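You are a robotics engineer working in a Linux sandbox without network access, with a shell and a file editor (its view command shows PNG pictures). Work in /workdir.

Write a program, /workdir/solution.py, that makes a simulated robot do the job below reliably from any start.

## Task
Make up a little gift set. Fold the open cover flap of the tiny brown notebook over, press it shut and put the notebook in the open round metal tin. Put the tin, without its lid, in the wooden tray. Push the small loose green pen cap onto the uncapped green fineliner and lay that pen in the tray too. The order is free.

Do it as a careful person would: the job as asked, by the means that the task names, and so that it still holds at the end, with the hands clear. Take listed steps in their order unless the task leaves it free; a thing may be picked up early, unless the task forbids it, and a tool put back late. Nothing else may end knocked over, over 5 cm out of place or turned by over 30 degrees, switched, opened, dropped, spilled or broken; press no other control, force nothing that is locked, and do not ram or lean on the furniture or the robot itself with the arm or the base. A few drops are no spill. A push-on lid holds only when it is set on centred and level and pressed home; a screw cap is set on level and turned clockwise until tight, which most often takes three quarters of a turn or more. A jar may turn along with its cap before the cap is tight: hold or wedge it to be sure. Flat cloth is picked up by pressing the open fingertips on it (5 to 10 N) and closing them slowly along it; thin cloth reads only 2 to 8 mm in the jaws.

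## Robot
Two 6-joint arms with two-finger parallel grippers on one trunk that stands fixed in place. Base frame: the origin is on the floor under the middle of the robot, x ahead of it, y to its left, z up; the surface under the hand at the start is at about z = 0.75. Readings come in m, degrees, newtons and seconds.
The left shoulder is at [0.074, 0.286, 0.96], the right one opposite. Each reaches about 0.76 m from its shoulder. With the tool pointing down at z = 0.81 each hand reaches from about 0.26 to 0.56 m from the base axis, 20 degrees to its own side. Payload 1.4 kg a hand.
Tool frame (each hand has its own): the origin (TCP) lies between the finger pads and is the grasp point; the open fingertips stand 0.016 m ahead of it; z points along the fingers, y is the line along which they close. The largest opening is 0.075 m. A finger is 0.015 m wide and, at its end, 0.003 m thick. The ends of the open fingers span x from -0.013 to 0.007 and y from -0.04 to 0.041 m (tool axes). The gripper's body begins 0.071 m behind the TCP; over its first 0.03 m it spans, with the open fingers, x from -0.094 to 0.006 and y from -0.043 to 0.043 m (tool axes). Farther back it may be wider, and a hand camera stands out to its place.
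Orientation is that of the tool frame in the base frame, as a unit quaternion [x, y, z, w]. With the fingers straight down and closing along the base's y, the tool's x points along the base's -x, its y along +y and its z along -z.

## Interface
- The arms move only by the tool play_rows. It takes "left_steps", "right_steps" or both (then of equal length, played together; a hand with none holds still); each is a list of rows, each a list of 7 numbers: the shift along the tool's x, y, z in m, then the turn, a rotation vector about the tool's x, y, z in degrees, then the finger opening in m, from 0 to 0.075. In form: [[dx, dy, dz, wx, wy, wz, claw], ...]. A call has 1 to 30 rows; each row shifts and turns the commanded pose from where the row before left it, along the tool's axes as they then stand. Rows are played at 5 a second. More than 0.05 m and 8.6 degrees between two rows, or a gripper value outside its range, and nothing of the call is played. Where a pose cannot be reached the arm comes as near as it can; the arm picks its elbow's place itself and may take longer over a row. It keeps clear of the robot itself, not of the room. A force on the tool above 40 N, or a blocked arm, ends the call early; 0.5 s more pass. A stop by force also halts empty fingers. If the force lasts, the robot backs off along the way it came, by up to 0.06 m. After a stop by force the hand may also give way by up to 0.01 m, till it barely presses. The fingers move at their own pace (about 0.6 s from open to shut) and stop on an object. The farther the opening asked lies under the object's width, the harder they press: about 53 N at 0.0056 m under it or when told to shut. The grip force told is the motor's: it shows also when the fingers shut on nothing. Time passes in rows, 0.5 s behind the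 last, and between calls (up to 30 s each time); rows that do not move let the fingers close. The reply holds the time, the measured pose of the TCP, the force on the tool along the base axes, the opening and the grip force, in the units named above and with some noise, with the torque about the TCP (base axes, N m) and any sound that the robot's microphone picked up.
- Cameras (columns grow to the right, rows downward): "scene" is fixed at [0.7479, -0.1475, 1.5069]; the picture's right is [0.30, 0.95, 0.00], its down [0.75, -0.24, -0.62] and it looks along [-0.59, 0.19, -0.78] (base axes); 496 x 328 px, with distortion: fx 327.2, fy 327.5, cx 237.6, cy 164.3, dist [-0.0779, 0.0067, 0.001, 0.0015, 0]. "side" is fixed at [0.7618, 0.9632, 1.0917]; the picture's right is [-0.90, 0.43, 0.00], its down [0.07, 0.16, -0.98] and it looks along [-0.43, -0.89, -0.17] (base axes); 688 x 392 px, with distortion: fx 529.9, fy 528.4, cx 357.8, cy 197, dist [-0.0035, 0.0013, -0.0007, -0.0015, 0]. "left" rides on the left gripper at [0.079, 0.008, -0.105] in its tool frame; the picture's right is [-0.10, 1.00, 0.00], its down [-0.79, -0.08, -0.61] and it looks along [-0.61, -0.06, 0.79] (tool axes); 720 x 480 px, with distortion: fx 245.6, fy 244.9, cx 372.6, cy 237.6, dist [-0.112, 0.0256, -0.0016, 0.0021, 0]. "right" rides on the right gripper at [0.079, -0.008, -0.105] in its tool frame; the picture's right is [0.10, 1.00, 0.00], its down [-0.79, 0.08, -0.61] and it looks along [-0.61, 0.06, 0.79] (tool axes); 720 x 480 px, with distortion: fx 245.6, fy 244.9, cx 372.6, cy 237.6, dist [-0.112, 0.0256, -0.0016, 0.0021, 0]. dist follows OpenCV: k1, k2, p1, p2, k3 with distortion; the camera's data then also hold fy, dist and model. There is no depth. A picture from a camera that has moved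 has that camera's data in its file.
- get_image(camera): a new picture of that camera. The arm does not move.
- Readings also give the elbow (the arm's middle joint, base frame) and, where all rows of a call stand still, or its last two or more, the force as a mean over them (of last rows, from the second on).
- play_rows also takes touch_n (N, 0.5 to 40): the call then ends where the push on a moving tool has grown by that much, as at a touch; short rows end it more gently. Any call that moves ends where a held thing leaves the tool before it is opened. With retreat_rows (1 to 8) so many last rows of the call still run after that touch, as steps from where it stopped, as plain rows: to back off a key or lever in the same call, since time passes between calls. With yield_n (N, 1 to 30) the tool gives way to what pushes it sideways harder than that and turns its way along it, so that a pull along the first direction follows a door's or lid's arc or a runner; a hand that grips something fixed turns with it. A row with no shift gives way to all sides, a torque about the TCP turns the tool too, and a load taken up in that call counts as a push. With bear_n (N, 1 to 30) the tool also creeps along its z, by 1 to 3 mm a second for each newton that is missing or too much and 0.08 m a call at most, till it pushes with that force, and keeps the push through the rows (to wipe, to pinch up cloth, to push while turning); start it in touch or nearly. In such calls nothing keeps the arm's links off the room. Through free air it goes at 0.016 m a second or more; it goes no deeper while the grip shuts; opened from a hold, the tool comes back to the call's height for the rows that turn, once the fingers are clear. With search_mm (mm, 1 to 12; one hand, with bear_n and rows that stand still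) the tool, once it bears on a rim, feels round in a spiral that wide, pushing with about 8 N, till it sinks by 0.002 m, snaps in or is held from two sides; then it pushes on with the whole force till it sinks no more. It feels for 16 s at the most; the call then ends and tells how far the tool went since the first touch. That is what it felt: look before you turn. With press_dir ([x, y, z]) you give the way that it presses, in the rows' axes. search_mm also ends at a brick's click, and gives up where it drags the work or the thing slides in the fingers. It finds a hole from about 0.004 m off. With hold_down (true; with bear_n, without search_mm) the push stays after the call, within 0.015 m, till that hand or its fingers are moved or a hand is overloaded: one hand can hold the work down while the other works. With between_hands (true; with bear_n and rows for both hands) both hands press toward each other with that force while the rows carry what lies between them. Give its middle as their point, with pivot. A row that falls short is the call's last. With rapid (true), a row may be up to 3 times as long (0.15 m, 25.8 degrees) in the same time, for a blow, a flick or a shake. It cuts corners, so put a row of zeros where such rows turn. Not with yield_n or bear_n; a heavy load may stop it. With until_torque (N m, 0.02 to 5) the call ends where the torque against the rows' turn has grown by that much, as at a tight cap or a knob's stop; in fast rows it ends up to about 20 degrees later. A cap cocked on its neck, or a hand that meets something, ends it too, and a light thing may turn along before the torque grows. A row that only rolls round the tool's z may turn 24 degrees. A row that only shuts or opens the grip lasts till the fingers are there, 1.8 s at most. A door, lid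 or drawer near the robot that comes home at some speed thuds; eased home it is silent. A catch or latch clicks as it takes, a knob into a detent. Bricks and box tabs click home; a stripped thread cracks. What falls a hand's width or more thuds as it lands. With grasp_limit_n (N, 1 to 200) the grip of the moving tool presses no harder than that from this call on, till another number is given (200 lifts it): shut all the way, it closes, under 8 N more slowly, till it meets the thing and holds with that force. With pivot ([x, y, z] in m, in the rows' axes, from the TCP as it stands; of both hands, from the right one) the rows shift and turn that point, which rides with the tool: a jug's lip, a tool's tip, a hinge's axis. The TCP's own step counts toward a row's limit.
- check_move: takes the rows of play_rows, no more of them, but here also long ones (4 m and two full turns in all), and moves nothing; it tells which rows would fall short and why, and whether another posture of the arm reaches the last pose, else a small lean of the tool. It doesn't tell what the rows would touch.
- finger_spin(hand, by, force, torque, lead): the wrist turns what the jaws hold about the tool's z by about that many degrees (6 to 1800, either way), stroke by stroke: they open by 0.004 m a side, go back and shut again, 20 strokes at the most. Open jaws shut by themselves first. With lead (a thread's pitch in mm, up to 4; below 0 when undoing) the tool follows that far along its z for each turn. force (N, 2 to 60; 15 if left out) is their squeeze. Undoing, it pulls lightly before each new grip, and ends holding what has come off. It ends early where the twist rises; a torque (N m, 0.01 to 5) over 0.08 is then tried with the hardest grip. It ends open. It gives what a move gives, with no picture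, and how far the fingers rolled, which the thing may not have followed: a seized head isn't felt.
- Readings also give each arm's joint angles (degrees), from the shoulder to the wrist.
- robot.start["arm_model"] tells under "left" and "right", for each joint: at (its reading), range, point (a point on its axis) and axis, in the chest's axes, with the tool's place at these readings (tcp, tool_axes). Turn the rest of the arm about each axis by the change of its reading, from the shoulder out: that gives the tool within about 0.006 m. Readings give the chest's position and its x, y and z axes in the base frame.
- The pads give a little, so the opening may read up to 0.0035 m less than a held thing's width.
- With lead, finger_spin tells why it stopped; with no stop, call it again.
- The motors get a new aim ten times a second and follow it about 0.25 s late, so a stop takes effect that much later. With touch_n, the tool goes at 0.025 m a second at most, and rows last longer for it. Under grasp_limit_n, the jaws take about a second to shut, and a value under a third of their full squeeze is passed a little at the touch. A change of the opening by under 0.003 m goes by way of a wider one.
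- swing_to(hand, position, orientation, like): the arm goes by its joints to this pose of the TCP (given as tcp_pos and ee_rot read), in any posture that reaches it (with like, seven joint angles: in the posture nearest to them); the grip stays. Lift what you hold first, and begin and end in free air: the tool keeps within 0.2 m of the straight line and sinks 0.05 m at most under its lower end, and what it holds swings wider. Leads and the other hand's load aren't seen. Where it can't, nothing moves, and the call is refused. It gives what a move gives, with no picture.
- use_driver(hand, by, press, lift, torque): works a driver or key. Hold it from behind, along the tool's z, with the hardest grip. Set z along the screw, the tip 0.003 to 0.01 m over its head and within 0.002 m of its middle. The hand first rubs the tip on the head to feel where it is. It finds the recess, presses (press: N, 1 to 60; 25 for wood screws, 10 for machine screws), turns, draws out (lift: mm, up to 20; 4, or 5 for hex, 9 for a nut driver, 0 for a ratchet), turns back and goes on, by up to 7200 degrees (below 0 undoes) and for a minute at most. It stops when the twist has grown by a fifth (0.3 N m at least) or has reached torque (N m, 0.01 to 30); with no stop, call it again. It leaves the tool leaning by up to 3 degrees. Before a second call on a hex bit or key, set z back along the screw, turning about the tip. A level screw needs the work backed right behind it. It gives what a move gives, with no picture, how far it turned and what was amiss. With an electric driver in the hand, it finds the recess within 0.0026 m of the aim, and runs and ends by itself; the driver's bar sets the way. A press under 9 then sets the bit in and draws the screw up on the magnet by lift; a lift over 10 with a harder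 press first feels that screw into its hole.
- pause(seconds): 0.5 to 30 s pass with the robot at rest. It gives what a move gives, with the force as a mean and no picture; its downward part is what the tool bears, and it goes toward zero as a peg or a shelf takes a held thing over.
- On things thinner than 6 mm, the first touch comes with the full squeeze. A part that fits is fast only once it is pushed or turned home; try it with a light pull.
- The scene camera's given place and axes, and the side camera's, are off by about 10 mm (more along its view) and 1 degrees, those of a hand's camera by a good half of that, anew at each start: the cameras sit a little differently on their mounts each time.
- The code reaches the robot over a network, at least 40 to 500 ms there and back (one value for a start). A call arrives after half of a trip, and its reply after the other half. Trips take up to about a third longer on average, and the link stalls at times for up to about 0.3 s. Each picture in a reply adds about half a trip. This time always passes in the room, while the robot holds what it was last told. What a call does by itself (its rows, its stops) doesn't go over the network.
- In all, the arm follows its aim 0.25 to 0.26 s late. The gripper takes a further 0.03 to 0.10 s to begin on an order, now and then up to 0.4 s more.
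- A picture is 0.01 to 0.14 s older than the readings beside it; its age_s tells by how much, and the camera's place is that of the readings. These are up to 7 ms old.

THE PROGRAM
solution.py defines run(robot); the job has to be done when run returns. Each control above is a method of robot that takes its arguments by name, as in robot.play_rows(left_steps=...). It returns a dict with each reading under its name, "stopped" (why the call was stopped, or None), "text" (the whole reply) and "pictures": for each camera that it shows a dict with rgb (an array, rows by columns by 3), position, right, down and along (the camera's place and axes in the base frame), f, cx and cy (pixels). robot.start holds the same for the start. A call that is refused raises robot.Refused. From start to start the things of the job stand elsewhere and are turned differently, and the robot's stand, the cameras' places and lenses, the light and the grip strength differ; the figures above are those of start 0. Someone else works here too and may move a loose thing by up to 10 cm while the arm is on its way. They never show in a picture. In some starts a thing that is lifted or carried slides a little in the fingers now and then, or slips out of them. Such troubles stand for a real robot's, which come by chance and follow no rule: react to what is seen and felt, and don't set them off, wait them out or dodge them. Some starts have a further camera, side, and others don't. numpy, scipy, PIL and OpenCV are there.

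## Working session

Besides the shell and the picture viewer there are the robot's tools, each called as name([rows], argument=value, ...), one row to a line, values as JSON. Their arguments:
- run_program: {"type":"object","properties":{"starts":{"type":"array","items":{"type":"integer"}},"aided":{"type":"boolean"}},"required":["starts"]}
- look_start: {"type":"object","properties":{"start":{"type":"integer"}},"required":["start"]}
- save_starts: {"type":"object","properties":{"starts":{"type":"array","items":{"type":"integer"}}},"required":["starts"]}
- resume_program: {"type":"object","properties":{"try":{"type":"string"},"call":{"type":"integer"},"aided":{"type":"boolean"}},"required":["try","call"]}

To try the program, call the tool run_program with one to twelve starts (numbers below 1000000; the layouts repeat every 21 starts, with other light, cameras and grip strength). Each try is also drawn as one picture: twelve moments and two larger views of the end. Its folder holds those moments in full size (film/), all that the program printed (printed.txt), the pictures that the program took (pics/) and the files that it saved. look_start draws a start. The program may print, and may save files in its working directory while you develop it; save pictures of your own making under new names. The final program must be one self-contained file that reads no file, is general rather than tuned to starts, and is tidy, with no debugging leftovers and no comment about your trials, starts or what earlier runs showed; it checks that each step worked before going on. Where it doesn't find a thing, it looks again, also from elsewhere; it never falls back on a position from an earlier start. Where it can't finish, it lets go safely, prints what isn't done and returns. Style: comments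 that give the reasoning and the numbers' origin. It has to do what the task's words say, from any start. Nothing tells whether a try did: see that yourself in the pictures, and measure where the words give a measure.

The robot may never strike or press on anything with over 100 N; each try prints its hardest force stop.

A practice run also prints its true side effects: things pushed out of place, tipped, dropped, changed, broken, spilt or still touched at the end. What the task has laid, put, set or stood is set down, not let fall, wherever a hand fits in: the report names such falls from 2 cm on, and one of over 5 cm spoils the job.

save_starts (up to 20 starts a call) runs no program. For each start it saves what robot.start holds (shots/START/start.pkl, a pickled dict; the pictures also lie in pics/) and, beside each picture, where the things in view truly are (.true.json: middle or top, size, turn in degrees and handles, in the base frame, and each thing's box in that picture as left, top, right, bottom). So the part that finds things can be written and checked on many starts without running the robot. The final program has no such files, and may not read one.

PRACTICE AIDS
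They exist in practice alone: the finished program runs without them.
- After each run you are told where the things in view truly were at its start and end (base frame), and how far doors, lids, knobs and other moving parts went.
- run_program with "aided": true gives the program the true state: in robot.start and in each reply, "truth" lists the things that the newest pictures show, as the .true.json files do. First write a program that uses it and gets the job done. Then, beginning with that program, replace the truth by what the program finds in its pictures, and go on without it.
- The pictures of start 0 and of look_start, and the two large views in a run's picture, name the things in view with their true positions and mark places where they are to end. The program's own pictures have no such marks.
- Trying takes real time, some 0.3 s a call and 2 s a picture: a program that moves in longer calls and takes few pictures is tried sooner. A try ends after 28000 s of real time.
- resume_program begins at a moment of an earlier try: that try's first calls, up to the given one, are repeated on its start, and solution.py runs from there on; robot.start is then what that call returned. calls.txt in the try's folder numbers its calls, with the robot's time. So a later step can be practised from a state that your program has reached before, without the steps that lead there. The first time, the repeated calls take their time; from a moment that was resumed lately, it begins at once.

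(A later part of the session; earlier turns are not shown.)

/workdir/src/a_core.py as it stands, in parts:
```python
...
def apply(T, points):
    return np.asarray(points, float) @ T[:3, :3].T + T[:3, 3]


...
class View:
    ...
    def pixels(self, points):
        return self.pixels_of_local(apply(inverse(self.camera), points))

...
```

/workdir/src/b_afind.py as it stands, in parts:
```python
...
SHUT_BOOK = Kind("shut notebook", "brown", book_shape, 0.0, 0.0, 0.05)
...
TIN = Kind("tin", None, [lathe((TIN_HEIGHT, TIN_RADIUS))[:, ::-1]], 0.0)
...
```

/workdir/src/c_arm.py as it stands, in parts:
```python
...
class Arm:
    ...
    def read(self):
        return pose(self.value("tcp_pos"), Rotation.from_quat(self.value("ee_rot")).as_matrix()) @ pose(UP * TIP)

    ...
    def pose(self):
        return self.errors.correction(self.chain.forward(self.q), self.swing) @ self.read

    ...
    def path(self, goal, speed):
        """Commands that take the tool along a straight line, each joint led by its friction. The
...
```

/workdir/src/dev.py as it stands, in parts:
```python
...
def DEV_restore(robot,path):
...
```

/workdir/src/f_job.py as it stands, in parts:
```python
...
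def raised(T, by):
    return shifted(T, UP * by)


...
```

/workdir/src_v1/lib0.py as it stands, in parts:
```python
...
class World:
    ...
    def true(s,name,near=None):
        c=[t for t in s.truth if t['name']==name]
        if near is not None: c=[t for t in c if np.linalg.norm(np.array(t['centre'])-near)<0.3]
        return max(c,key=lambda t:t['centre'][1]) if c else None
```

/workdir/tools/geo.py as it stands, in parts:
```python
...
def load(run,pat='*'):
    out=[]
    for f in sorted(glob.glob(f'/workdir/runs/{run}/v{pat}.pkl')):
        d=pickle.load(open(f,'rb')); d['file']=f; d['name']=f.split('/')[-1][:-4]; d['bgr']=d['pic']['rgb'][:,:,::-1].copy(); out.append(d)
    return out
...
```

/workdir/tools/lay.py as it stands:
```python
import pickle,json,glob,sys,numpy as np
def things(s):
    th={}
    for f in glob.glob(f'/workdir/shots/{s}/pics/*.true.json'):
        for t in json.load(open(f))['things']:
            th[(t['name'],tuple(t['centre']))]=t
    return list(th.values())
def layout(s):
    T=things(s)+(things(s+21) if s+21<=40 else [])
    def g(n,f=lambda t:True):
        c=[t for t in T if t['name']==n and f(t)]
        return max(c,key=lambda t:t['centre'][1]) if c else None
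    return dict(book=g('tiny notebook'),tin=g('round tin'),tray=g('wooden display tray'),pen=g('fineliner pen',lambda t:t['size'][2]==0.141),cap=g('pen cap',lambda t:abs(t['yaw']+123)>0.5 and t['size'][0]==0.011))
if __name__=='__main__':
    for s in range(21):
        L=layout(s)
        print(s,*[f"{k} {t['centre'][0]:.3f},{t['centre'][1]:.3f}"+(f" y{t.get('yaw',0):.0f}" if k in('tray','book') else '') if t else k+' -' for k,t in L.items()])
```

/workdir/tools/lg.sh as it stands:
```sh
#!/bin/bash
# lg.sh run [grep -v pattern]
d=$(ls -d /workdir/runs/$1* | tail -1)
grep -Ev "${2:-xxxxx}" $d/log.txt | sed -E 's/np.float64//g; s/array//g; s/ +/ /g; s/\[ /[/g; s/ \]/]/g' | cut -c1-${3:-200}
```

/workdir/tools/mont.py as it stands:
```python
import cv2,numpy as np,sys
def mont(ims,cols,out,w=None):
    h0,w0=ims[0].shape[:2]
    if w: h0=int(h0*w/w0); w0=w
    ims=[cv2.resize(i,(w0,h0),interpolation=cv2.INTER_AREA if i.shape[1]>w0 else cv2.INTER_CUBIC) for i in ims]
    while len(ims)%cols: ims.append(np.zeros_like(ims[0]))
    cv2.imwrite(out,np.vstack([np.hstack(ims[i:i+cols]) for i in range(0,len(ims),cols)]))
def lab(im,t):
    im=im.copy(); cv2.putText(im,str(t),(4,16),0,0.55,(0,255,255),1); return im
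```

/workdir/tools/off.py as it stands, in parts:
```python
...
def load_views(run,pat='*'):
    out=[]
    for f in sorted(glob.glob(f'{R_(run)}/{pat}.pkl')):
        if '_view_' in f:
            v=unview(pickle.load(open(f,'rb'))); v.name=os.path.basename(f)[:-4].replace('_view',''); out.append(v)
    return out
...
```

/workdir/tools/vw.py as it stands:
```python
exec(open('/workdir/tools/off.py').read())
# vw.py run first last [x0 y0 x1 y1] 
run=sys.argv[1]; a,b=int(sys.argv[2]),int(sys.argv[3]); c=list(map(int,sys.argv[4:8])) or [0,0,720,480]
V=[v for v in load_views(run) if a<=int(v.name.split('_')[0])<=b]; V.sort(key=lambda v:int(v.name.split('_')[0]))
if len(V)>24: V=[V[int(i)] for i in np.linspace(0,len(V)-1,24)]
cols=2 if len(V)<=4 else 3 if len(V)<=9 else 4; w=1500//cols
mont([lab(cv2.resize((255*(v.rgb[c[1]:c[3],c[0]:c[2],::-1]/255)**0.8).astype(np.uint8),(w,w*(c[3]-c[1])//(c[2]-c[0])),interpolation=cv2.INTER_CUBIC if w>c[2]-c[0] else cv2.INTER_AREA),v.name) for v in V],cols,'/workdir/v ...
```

```bash
cd /workdir && tools/lg.sh 015_start13 'nudge|lower|dq|calib' 170 | tail -52; python tools/vw.py 015_start3 45 101 240 40 500 280
```

```text
 TRUE tiny notebook cover {'centre': [0.267, -0.045, 0.763], 'now': 0.3}
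 spot[93] tin [272.2 -55.6 778.6] yaw 0.0 sc 0.74 1.00 moved [1.8 -4.5 1.6]
 fit[93] right shut notebook [269.8 -48.9 766.5] yaw -44.7 tilt [0. 0.] par 5.3 sc 0.94 0.96
 spot[93] shut notebook [270.7 -48. 769.9] yaw -44.7 sc 0.94 0.96 moved [0.7 2.8 15.5]
 TRUE tiny notebook {'centre': [0.267, -0.045, 0.759], 'yaw': -135.0, 'tilt': 5, 'foot_top_z': [0.754, 0.764]}
 TRUE tiny notebook cover {'centre': [0.267, -0.044, 0.764], 'now': 4.1}
 TRUE round tin {'centre': [0.267, -0.049, 0.764], 'yaw': -145.0, 'tilt': 0, 'foot_top_z': [0.75, 0.777]}
CHECKPOINT book call 93 t 158.2
take tin left cost 0.0 at [19.3 -33.3 12.] pitch -0.0
 spot[96] tin [271.9 -55.2 779.6] yaw 0.0 sc 0.54 1.00 moved [-0.2 0.4 2.6]
 spot[98] tin [271.7 -55.5 779.5] yaw 0.0 sc 0.56 1.00 moved [-0.2 -0.3 2.5]
[104 178.6] gripped left p [289.9 -88. 762.1] err [-1. 0.9 0.1] [0.3 0.3 -0.] lag [-0.2 -1.2 3.3] F [-0.6 -0. 0.9] w 4.5 56.4
 TRUE round tin {'centre': [0.263, -0.053, 0.8], 'yaw': -135.0, 'tilt': 1, 'foot_top_z': [0.786, 0.815]}
 load at [270.8 -54.5 813.9]
[]
put tin cost 0.0 [511.6 114. 754.] -137.1 roll 0.0
 TRUE round tin {'centre': [0.498, 0.133, 0.804], 'yaw': 88.0, 'tilt': 1, 'foot_top_z': [0.789, 0.818]}
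 load at [509.3 115.1 814.3]
[]
 fit[109] left tray [500.7 70.7 752.1] yaw 87.6 tilt [0. 0.] par 0.0 sc 0.95 0.59
 spot[109] tray [500.7 70.7 761.1] yaw 87.6 sc 0.95 0.59 moved [1.7 11.8 2.1]
put tin cost 0.0 [513.5 125.7 754.] -137.4 roll 0.0
 TRUE round tin {'centre': [0.501, 0.145, 0.805], 'yaw': 88.0, 'tilt': 1, 'foot_top_z': [0.791, 0.82]}
 load at [512.5 126.7 815.6]
[]
 fit[111] left tray [501.7 88. 752.4] yaw 87.2 tilt [0. 0.] par 0.0 sc 0.93 0.64
 spot[111] tray [501.7 88. 761.4] yaw 87.2 sc 0.93 0.64 moved [1. 17.3 2.4]
put tin cost 0.0 [514.9 142.9 754.] -137.8 roll 0.0
 TRUE round tin {'centre': [0.502, 0.163, 0.804], 'yaw': 87.0, 'tilt': 1, 'foot_top_z': [0.79, 0.818]}
 load at [513.2 144.5 814.4]
[]
 fit[113] left tray [502.3 109.2 753.2] yaw 86.6 tilt [0. 0.] par 0.0 sc 0.91 0.68
 spot[113] tray [502.3 109.2 762.2] yaw 86.6 sc 0.91 0.68 moved [0.6 21.2 3.2]
put tin cost 0.0 [516. 164. 754.] -138.4 roll 0.0
 TRUE round tin {'centre': [0.502, 0.183, 0.804], 'yaw': 87.0, 'tilt': 1, 'foot_top_z': [0.789, 0.818]}
 load at [513.8 164.7 813.9]
[]
 fit[115] left tray [514.7 140. 757.5] yaw 75.6 tilt [0. 0.] par 0.0 sc 0.89 0.78
 spot[115] tray [514.7 140. 766.5] yaw 75.6 sc 0.89 0.78 moved [12.5 30.8 7.5]
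[126 203.0] down left p [494.2 202.3 775.5] err [1.1 -0.9 9.4] [-0.4 -0.2 0.] lag [2.4 0. 17.6] F [3. 0.7 6.5] w 4.5 56.3
 TRUE round tin {'centre': [0.517, 0.201, 0.781], 'yaw': 75.0, 'tilt': 2, 'foot_top_z': [0.766, 0.796]}
Traceback (most recent call last):
 File "solution.py", line 1484, in run
 job.transfer(TIN,tin_places,WOODEN_TRAY); s=job.find(WOODEN_TRAY); job.spot(s.view,TIN); DEV_true(*DEV_NAMES['shut notebook'],'round tin','wooden display tray'); DEV_sta
 ~~~~~~~~~~~~^^^^^^^^^^^^^^^^^^^^^^^^^^^^
 File "solution.py", line 1348, in transfer
 self.put(self.take(kind, ways), lambda: choices(self.desk), *containers)
 ~~~~~~~~^^^^^^^^^^^^^^^^^^^^^^^^^^^^^^^^^^^^^^^^^^^^^^^^^^^^^^^^^^^^^^^^
 File "solution.py", line 1318, in put
 raise Trouble(f"the {kind.name} met something {1000 * short:.0f} mm over its place")
<run_path>.Trouble: the tin met something 9 mm over its place
```

View /workdir/v/a.png

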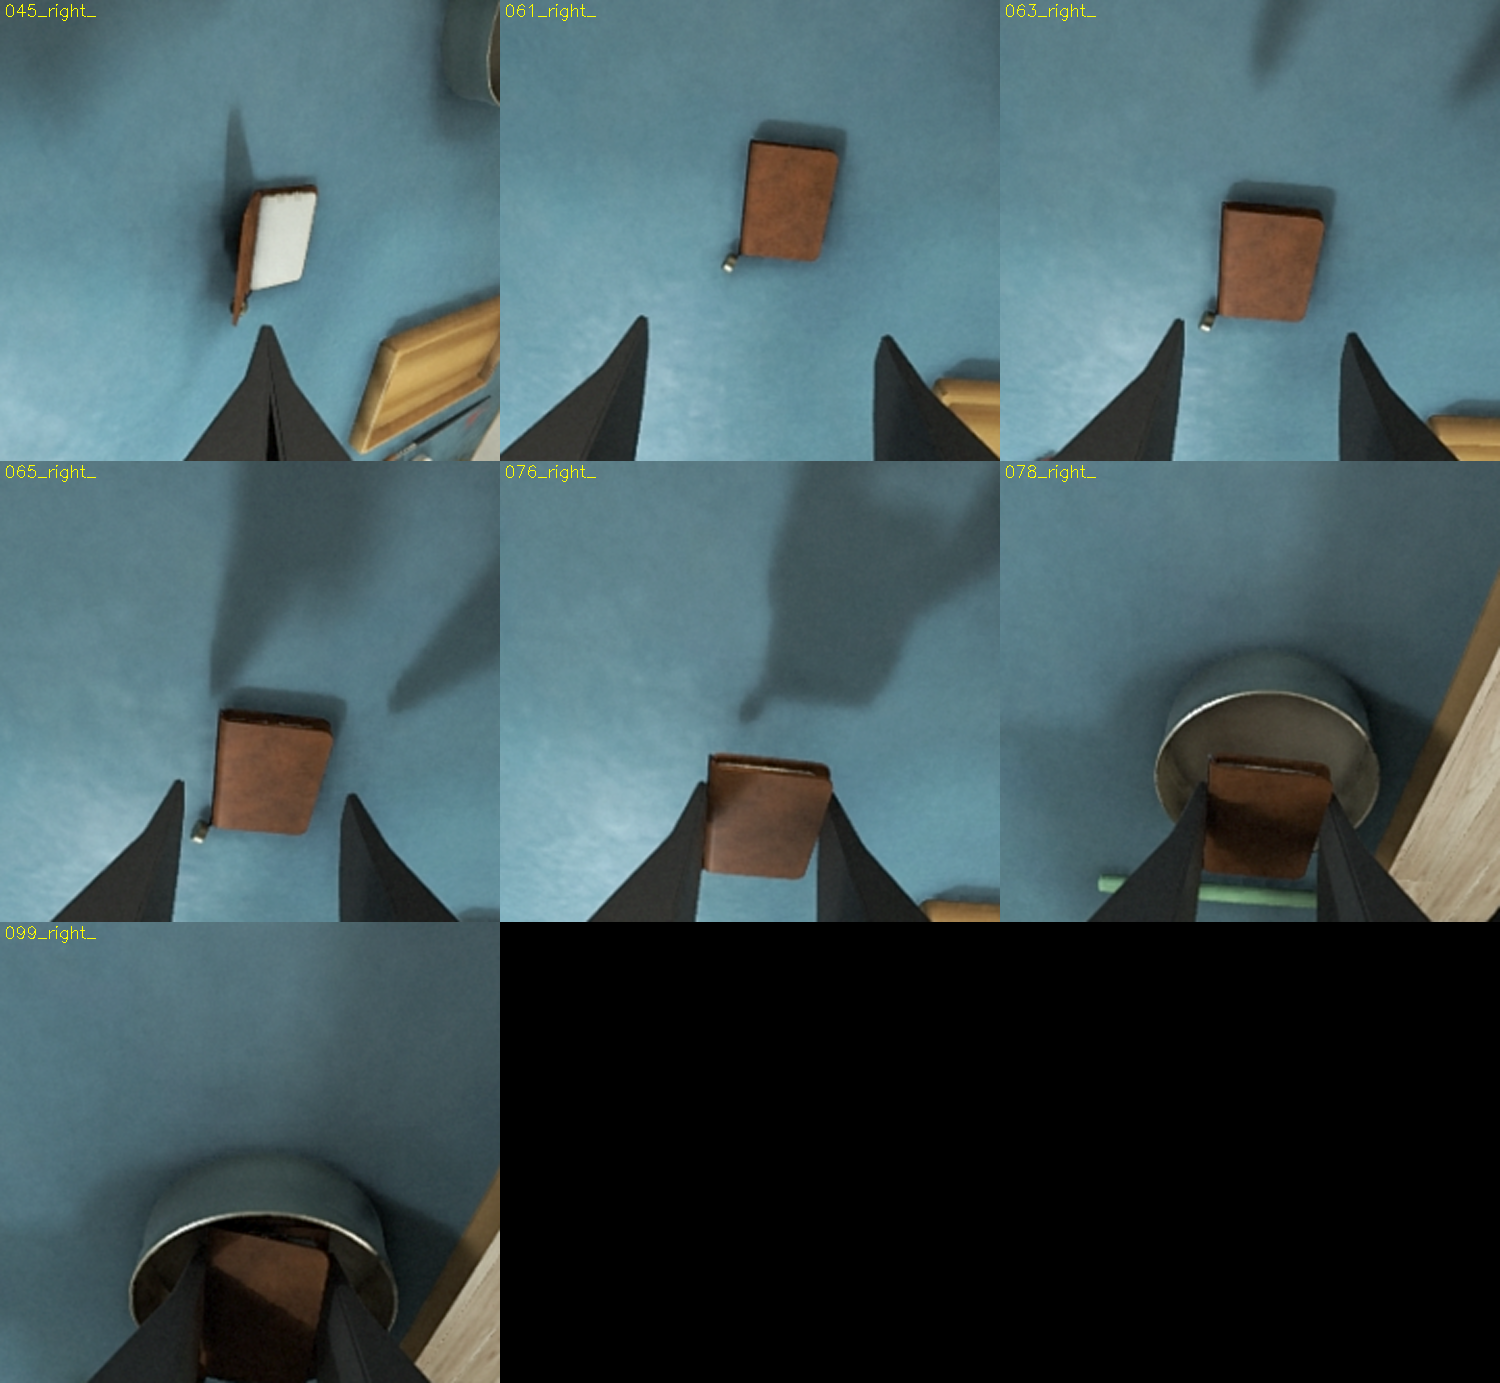

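```bash
cd /workdir && python - <<'E'
import sys; sys.path.insert(0,'tools')
from lay import *
for t in things(3):
    if 'notebook' in t['name'] or t['name'] in('round tin','wooden display tray'): print({k:v for k,v in t.items() if k!='box'})
import json,glob
d=json.load(open(glob.glob('shots/3/pics/*scene*.true.json')[0])); print({k:v for k,v in d.items() if k!='things'})
E
tools/lg.sh 015_start13 'nudge|dq|calib' 150 | sed -n '/^take shut/,/CHECKPOINT book/p'; tools/lg.sh 015_start3 'nudge|dq|calib' 150 | sed -n '/^put shut/,/Trace/p' | cut -c1-140 | head -24
```

```text
{'name': 'tiny notebook cover', 'centre': [0.37, -0.113, 0.764], 'handles': [[0.37, -0.124, 0.777]], 'moves': 'turns', 'axis': [1.0, 0.0, 0.0], 'pivot': [0.37, -0.1, 0.754], 'now': 131.4, 'shut_open': [0.0, 180.0]}
{'name': 'tiny notebook', 'centre': [0.37, -0.084, 0.753], 'size': [0.038, 0.053, 0.005], 'yaw': -90.0, 'tilt': 0, 'foot_top_z': [0.75, 0.755]}
{'name': 'round tin', 'centre': [0.263, 0.035, 0.764], 'size': [0.078, 0.078, 0.027], 'yaw': 101.0, 'tilt': 0, 'foot_top_z': [0.75, 0.777]}
{'name': 'wooden display tray', 'centre': [0.515, 0.129, 0.759], 'size': [0.2, 0.11, 0.018], 'yaw': 91.0, 'tilt': 0, 'foot_top_z': [0.75, 0.768]}
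{'name': 'eighth tiny notebook leaf', 'centre': [0.37, -0.084, 0.756], 'handles': [[0.37, -0.071, 0.756]], 'moves': 'turns', 'axis': [1.0, 0.0, 0.0], 'pivot': [0.37, -0.1, 0.754], 'now': 0.0, 'shut_open': [0.0, 180.0]}
{'name': 'tiny notebook charm', 'centre': [0.401, -0.106, 0.755], 'moves': 'turns', 'axis': [-0.69, -0.72, 0.0], 'pivot': [0.396, -0.102, 0.755], 'now': 0.0, 'shut_open': [-70.0, 70.0]}
{'time_s': 0.0}
take shut notebook right cost 1.32 at [-2.4 1.3 1.2] pitch 10.0
 fit[62] right shut notebook [322.1 -128.4 755.1] yaw 0.1 tilt [0. 0.] par -0.2 sc 0.94 0.97
 spot[62] shut notebook [322.1 -127.2 758.5] yaw 0.1 sc 0.94 0.97 moved [-2.3 0.5 5.1]
 fit[64] right shut notebook [321.9 -127.8 754.2] yaw -0.2 tilt [0. 0.] par -0.6 sc 0.94 0.97
 spot[64] shut notebook [321.9 -126.5 757.6] yaw -0.2 sc 0.94 0.97 moved [-0.2 0.7 4.2]
[65 128.6] lower right p [317.4 -127. 766.] err [-2.1 -0.5 14.8] [-0.3 0.7 0.1] lag [0.3 1.5 3.3] F [-0.1 0.2 2.3] w 51.8 0.1
[66 129.4] lower right p [319.9 -126.5 762.] err [0.4 -0. 10.8] [0.1 -0.1 -0.1] lag [1.2 2.8 4.2] F [-1.2 -1.6 1.4] w 51.8 0.1
[67 130.3] lower right p [320.3 -126. 759.3] err [0.8 0.5 8.1] [0.1 -0.1 -0.1] lag [2. 3.2 4.4] F [0.9 -1.3 2.2] w 51.8 0.2
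[68 131.2] lower right p [319.6 -126.6 756.4] err [0.1 -0.1 5.2] [0.1 -0.1 -0.] lag [1.9 3. 3.9] F [0.9 -0.7 3.] w 51.8 0.0
[69 132.0] lower right p [319.2 -126.8 753.7] err [-0.3 -0.3 2.5] [-0. 0. -0.] lag [1.7 2.6 3.5] F [-0.6 -0.5 3.2] w 51.8 0.0
[70 132.9] lower right p [319.4 -126.8 753.5] err [-0.1 -0.3 2.3] [-0. 0. -0.] lag [1.7 2.3 5.7] F [-1.2 -0.7 4.5] w 51.8 0.2
[71 133.8] lower right p [319.3 -126.9 753.4] err [-0.2 -0.4 2.2] [-0. 0. -0.] lag [1.5 1.9 8.] F [-2.8 -2.9 6.6] w 51.8 0.0
[72 136.6] gripped right p [319.6 -126.3 753.5] err [0.2 0.2 2.3] [-0. 0. -0.] lag [1.8 2.5 8.1] F [-1.8 -1.7 6.4] w 37.1 8.7
 TRUE tiny notebook {'centre': [0.323, -0.117, 0.792], 'yaw': -90.0, 'tilt': 0, 'foot_top_z': [0.789, 0.795]}
 TRUE tiny notebook cover {'centre': [0.322, -0.117, 0.796], 'now': -0.0}
 load at [322.8 -125.7 792.9]
 fit[74] right shut notebook [322.5 -125.4 793.7] yaw -0.1 tilt [-3.4 0.1] par 2.9 sc 0.87 0.97
put shut notebook cost 1.1 [269.2 -55.7 751.] -45.0 roll 0.0
 TRUE tiny notebook {'centre': [0.269, -0.049, 0.791], 'yaw': -135.0, 'tilt': 0, 'foot_top_z': [0.788, 0.793]}
 TRUE tiny notebook cover {'centre': [0.269, -0.049, 0.795], 'now': -0.0}
 load at [271.4 -55.1 791.8]
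 fit[76] right shut notebook [268.2 -52.3 792.9] yaw -46.4 tilt [-12.6 -0.2] par -5.6 sc 0.74 0.97
 spot[76] tin [270.4 -51.1 778.9] yaw 0.0 sc 0.75 1.00 moved [0.3 3.8 1.9]
[79 144.8] lower right p [270. -47.4 785.1] err [1.2 2.1 30.5] [0.1 0.1 0.1] lag [3.4 3.4 4.2] F [1.1 -0.9 0.7] w 37.1 8.6
[80 145.7] lower right p [267.8 -49.8 775.9] err [-1. -0.3 21.4] [-0.2 0.3 0.] lag [2.6 3.2 2.8] F [0.1 -0.5 1.7] w 37.1 8.1
[81 146.5] lower right p [267.3 -50.5 768.1] err [-1.5 -1. 13.5] [-0.2 0.2 0.] lag [1.9 3.4 2.7] F [-1.2 -2.7 2.6] w 37.1 9.1
[82 147.4] lower right p [266.9 -50.7 763.4] err [-1.9 -1.2 8.9] [-0.5 0.4 0.] lag [1. 1.5 2.7] F [-2.5 -0.6 2.8] w 37.1 8.7
[83 148.3] lower right p [268.6 -49.5 762.] err [-0.2 0. 7.5] [-0.1 0.1 0.1] lag [0.7 3.5 5.3] F [0.4 0.8 3.2] w 37.1 8.4
[84 149.1] lower right p [268.6 -49.5 761.8] err [-0.3 0. 7.3] [-0.1 0.1 0.1] lag [0.5 3.5 7.5] F [-0.8 -1.8 4.9] w 37.1 8.1
[85 150.0] lower right p [268.3 -49.6 760.6] err [-0.5 -0.1 6.1] [-0.2 0. 0.1] lag [-0. 3.4 8.7] F [-0.1 -2.4 5.] w 37.1 8.5
[86 150.9] lower right p [268.2 -49.5 759.3] err [-0.7 0.1 4.8] [0.1 0.3 0.4] lag [0.5 2.6 9.7] F [0.2 0.7 6.] w 36.8 8.4
[87 151.7] lower right p [268.3 -49.4 759.2] err [-0.5 0.2 4.7] [0. 0.2 0.4] lag [0.2 2.7 12.] F [0.8 2.1 8.4] w 36.8 8.0
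[88 152.6] lower right p [268.4 -49.2 759.] err [-0.4 0.3 4.5] [0.1 0.2 0.2] lag [-0.1 2.9 14.2] F [0.2 2.1 10.1] w 36.8 8.0
[88 152.6] down right p [268.4 -49.2 759.] err [-0.4 0.3 4.5] [0.1 0.2 0.2] lag [-0.1 2.9 14.2] F [0.2 2.1 10.1] w 36.8 8.0
 TRUE tiny notebook {'centre': [0.267, -0.046, 0.759], 'yaw': -134.0, 'tilt': 5, 'foot_top_z': [0.754, 0.764]}
 TRUE tiny notebook cover {'centre': [0.267, -0.045, 0.763], 'now': 0.3}
 spot[93] tin [272.2 -55.6 778.6] yaw 0.0 sc 0.74 1.00 moved [1.8 -4.5 1.6]
 fit[93] right shut notebook [269.8 -48.9 766.5] yaw -44.7 tilt [0. 0.] par 5.3 sc 0.94 0.96
 spot[93] shut notebook [270.7 -48. 769.9] yaw -44.7 sc 0.94 0.96 moved [0.7 2.8 15.5]
 TRUE tiny notebook {'centre': [0.267, -0.045, 0.759], 'yaw': -135.0, 'tilt': 5, 'foot_top_z': [0.754, 0.764]}
 TRUE tiny notebook cover {'centre': [0.267, -0.044, 0.764], 'now': 4.1}
 TRUE round tin {'centre': [0.267, -0.049, 0.764], 'yaw': -145.0, 'tilt': 0, 'foot_top_z': [0.75, 0.777]}
CHECKPOINT book call 93 t 158.2
put shut notebook cost 1.2 [254.4 34.9 751.] 90.0 roll 0.0
 TRUE tiny notebook {'centre': [0.265, 0.037, 0.79], 'yaw': -1.0, 'tilt': 1, 'foot_top_z': [0.787, 0.793]}
 TRUE tiny notebook cover {'centre': [0.265, 0.037, 0.794], 'now': 0.0}
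 load at [252.5 33.5 793.5]
 fit[78] right shut notebook [254. 33.1 796.2] yaw 89.1 tilt [-3. 0.3] par 0.5 sc 0.94 0.93
 spot[78] tin [250. 36.8 780.6] yaw 0.0 sc 0.68 1.00 moved [-3.1 2. 3.6]
[82 172.2] lower right p [250.1 34.9 785.7] err [0.1 0.5 32.6] [0.3 -0. 0.1] lag [2.4 3.2 7.9] F [0.7 0.8 3.1] w 37.0 6.3
[83 173.3] lower right p [249. 33. 777.6] err [-1. -1.3 24.5] [-0. 0.1 0.1] lag [1.5 1.9 6.1] F [0.6 -0.5 2.5] w 37.0 6.1
[84 174.4] lower right p [249. 34.1 771.5] err [-1. -0.2 18.3] [-0. 0.1 0.1] lag [1.8 2. 6.9] F [1.3 1.9 1.8] w 37.0 4.9
[85 175.5] lower right p [249.9 33.5 766.4] err [-0.1 -0.9 13.2] [-0.3 0. 0.] lag [1.1 3.2 7.4] F [1. -0.2 1.5] w 36.7 4.9
[86 176.6] lower right p [250.2 34.1 764.6] err [0.2 -0.2 11.5] [-0.3 0. -0.] lag [1.7 3. 9.3] F [-0.9 -2.4 3.7] w 36.7 4.3
[87 177.7] lower right p [249.7 34.5 764.6] err [-0.3 0.2 11.5] [-0. 0.1 0.1] lag [2.4 2.6 12.4] F [-0.5 1.6 6.5] w 36.7 3.9
[88 178.8] lower right p [249.9 34.6 764.3] err [-0.1 0.3 11.2] [-0. -0.1 0.1] lag [2.4 2.9 14.5] F [0.6 0.6 7.6] w 36.7 4.6
[89 179.9] lower right p [249.5 35.2 763.8] err [-0.5 0.9 10.7] [0.2 -0. 0.2] lag [2.7 3.2 16.4] F [-0.1 0.2 8.7] w 36.7 4.6
[90 181.0] lower right p [250.2 35.1 763.6] err [0.2 0.8 10.4] [0.1 -0.2 -0.3] lag [1.6 4.7 19.1] F [0.5 0.8 9.8] w 36.7 5.3
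[91 182.2] lower right p [249.8 35.7 763.3] err [-0.2 1.3 10.1] [0.2 -0.1 -0.1] lag [2.2 5.4 21.2] F [-1.8 -1. 10.2] w 36.7 4.5
[92 183.3] lower right p [250.2 36. 760.5] err [0.2 1.7 7.4] [0.6 -0.2 -0.2] lag [2.5 7. 20.9] F [-0.7 -1. 8.9] w 37.0 5.2
[93 184.4] lower right p [250. 36.4 760.2] err [-0. 2. 7.] [0.3 -0. 0.2] lag [3.9 10.7 20.6] F [-1.9 -1.8 9.8] w 36.7 4.7
[94 185.5] lower right p [250.1 36.3 759.8] err [0.1 2. 6.6] [0.2 0.2 0.1] lag [4. 12.3 22.6] F [-2.6 -2.8 10.4] w 36.7 4.9
[95 186.6] lower right p [250.2 36.3 759.7] err [0.2 2. 6.5] [0.2 0.1 0.1] lag [4.2 13.9 24.9] F [-0.6 -0.7 11.1] w 36.7 5.2
[96 187.7] lower right p [250.2 36.3 757.2] err [0.2 2. 4.1] [0.4 -0.1 0.1] lag [4.5 15.5 24.9] F [-1. 1.5 10.2] w 37.0 5.5
[97 188.8] lower right p [250.2 36.2 757.] err [0.2 1.9 3.9] [0.4 -0.1 0.1] lag [4.5 17. 27.1] F [-1.3 -0.2 11.2] w 37.0 6.1
[98 189.9] lower right p [250.3 35.9 756.8] err [0.3 1.6 3.7] [0.4 0.1 0.1] lag [4.9 18.2 29.2] F [-2.9 -2.9 12.2] w 37.0 5.9
[98 189.9] down right p [250.3 35.9 756.8] err [0.3 1.6 3.7] [0.4 0.1 0.1] lag [4.9 18.2 29.2] F [-2.9 -2.9 12.2] w 37.0 5.9
```

```bash
cd /workdir && python tools/vw.py 015_start13 76 127 160 20 580 340
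```

```text
(no output)
```

View /workdir/v/a.png

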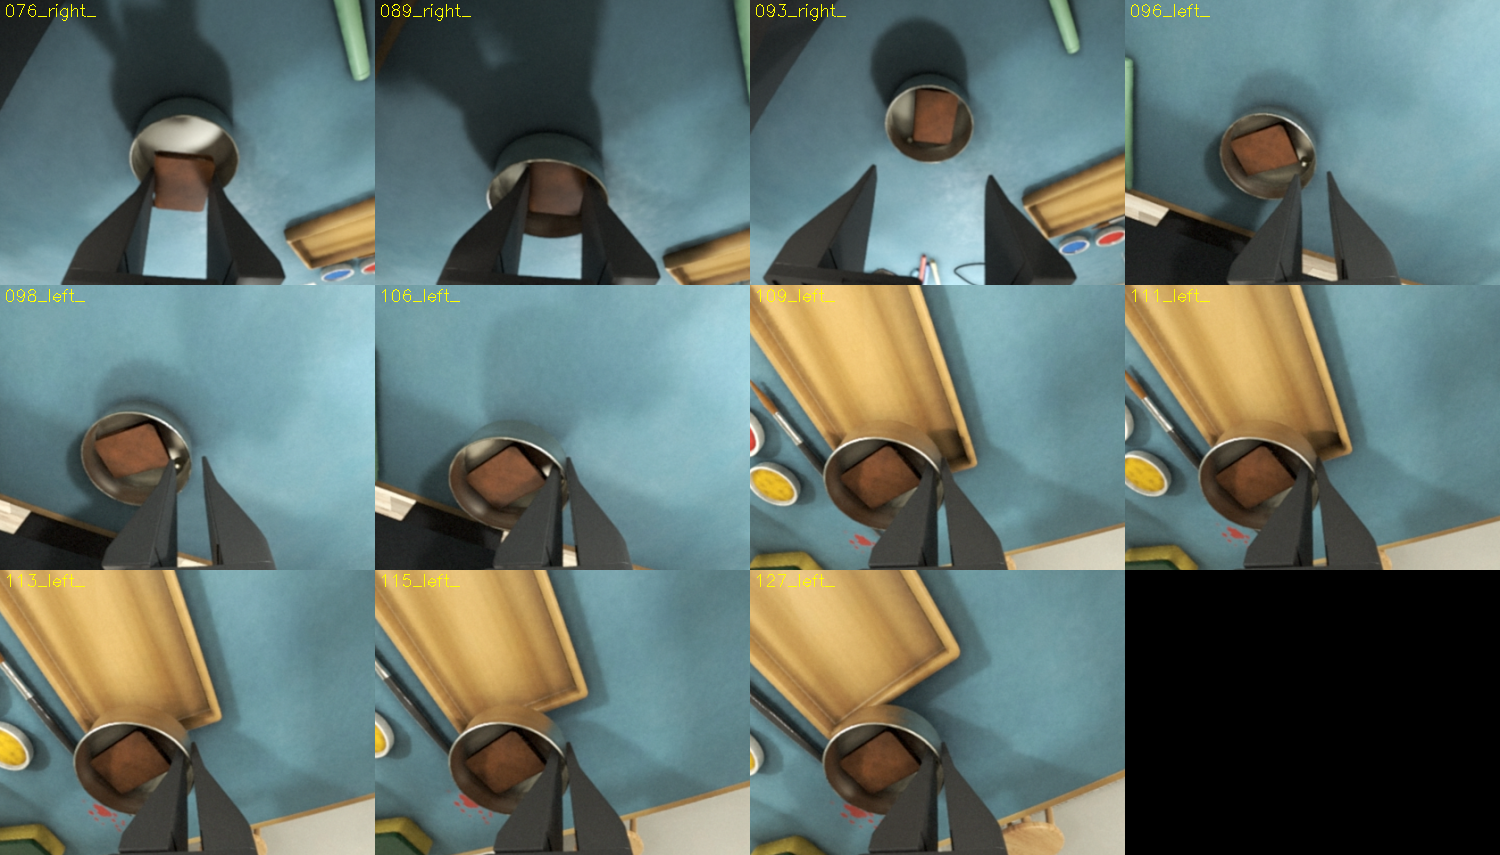

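```bash
cd /workdir && cat > /tmp/t.py <<'E'
exec(open('/workdir/tools/off.py').read())
def plane(v,F,half=0.05,res=0.0002):
    x,y=np.meshgrid(np.arange(half,-half,-res),np.arange(half,-half,-res),indexing='ij')
    im=cv2.remap(v.rgb,v.pixels(apply(F,np.stack([x,y,0*x],-1))).astype(np.float32),None,cv2.INTER_CUBIC)[:,:,::-1]
    im=(255*(im/255)**0.7).astype(np.uint8).copy()
    for i in range(0,500,50):
        for j in range(0,500,50): cv2.circle(im,(i,j),1,(0,255,255),-1)
    return im
ims=[]
V={v.name[:3]:v for v in load_views('015_start3')}
rig,D=DEV_restore(None,'runs/015_start3/ck_fold.pkl'); B=D.poses[SHUT_BOOK]
ims.append(lab(plane(V['065'],raised(B,0.008)),'065'))
v=V['076']; ims.append(lab(plane(v,pose(v.tool[:3,3]+[0,0,0.0055])),'076'))
V={v.name[:3]:v for v in load_views('015_start13')}
v=V['074']; ims.append(lab(plane(v,pose(v.tool[:3,3]+[0,0,0.0055])),'074'))
rig,D=DEV_restore(None,'runs/015_start13/ck_book.pkl'); B=D.poses[TIN]
for n in ('093','098'): 
    im=plane(V[n],raised(B,0.028)); cv2.circle(im,(250,250),195,(0,0,255),1); ims.append(lab(im,n))
v=V['106']; im=plane(v,pose(apply(v.tool,[0,0.0385,-0.015]))); cv2.circle(im,(250,250),195,(0,0,255),1); ims.append(im)
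mont(ims,3,'v/a.png')
E
python /tmp/t.py
```

```text
(no output)
```

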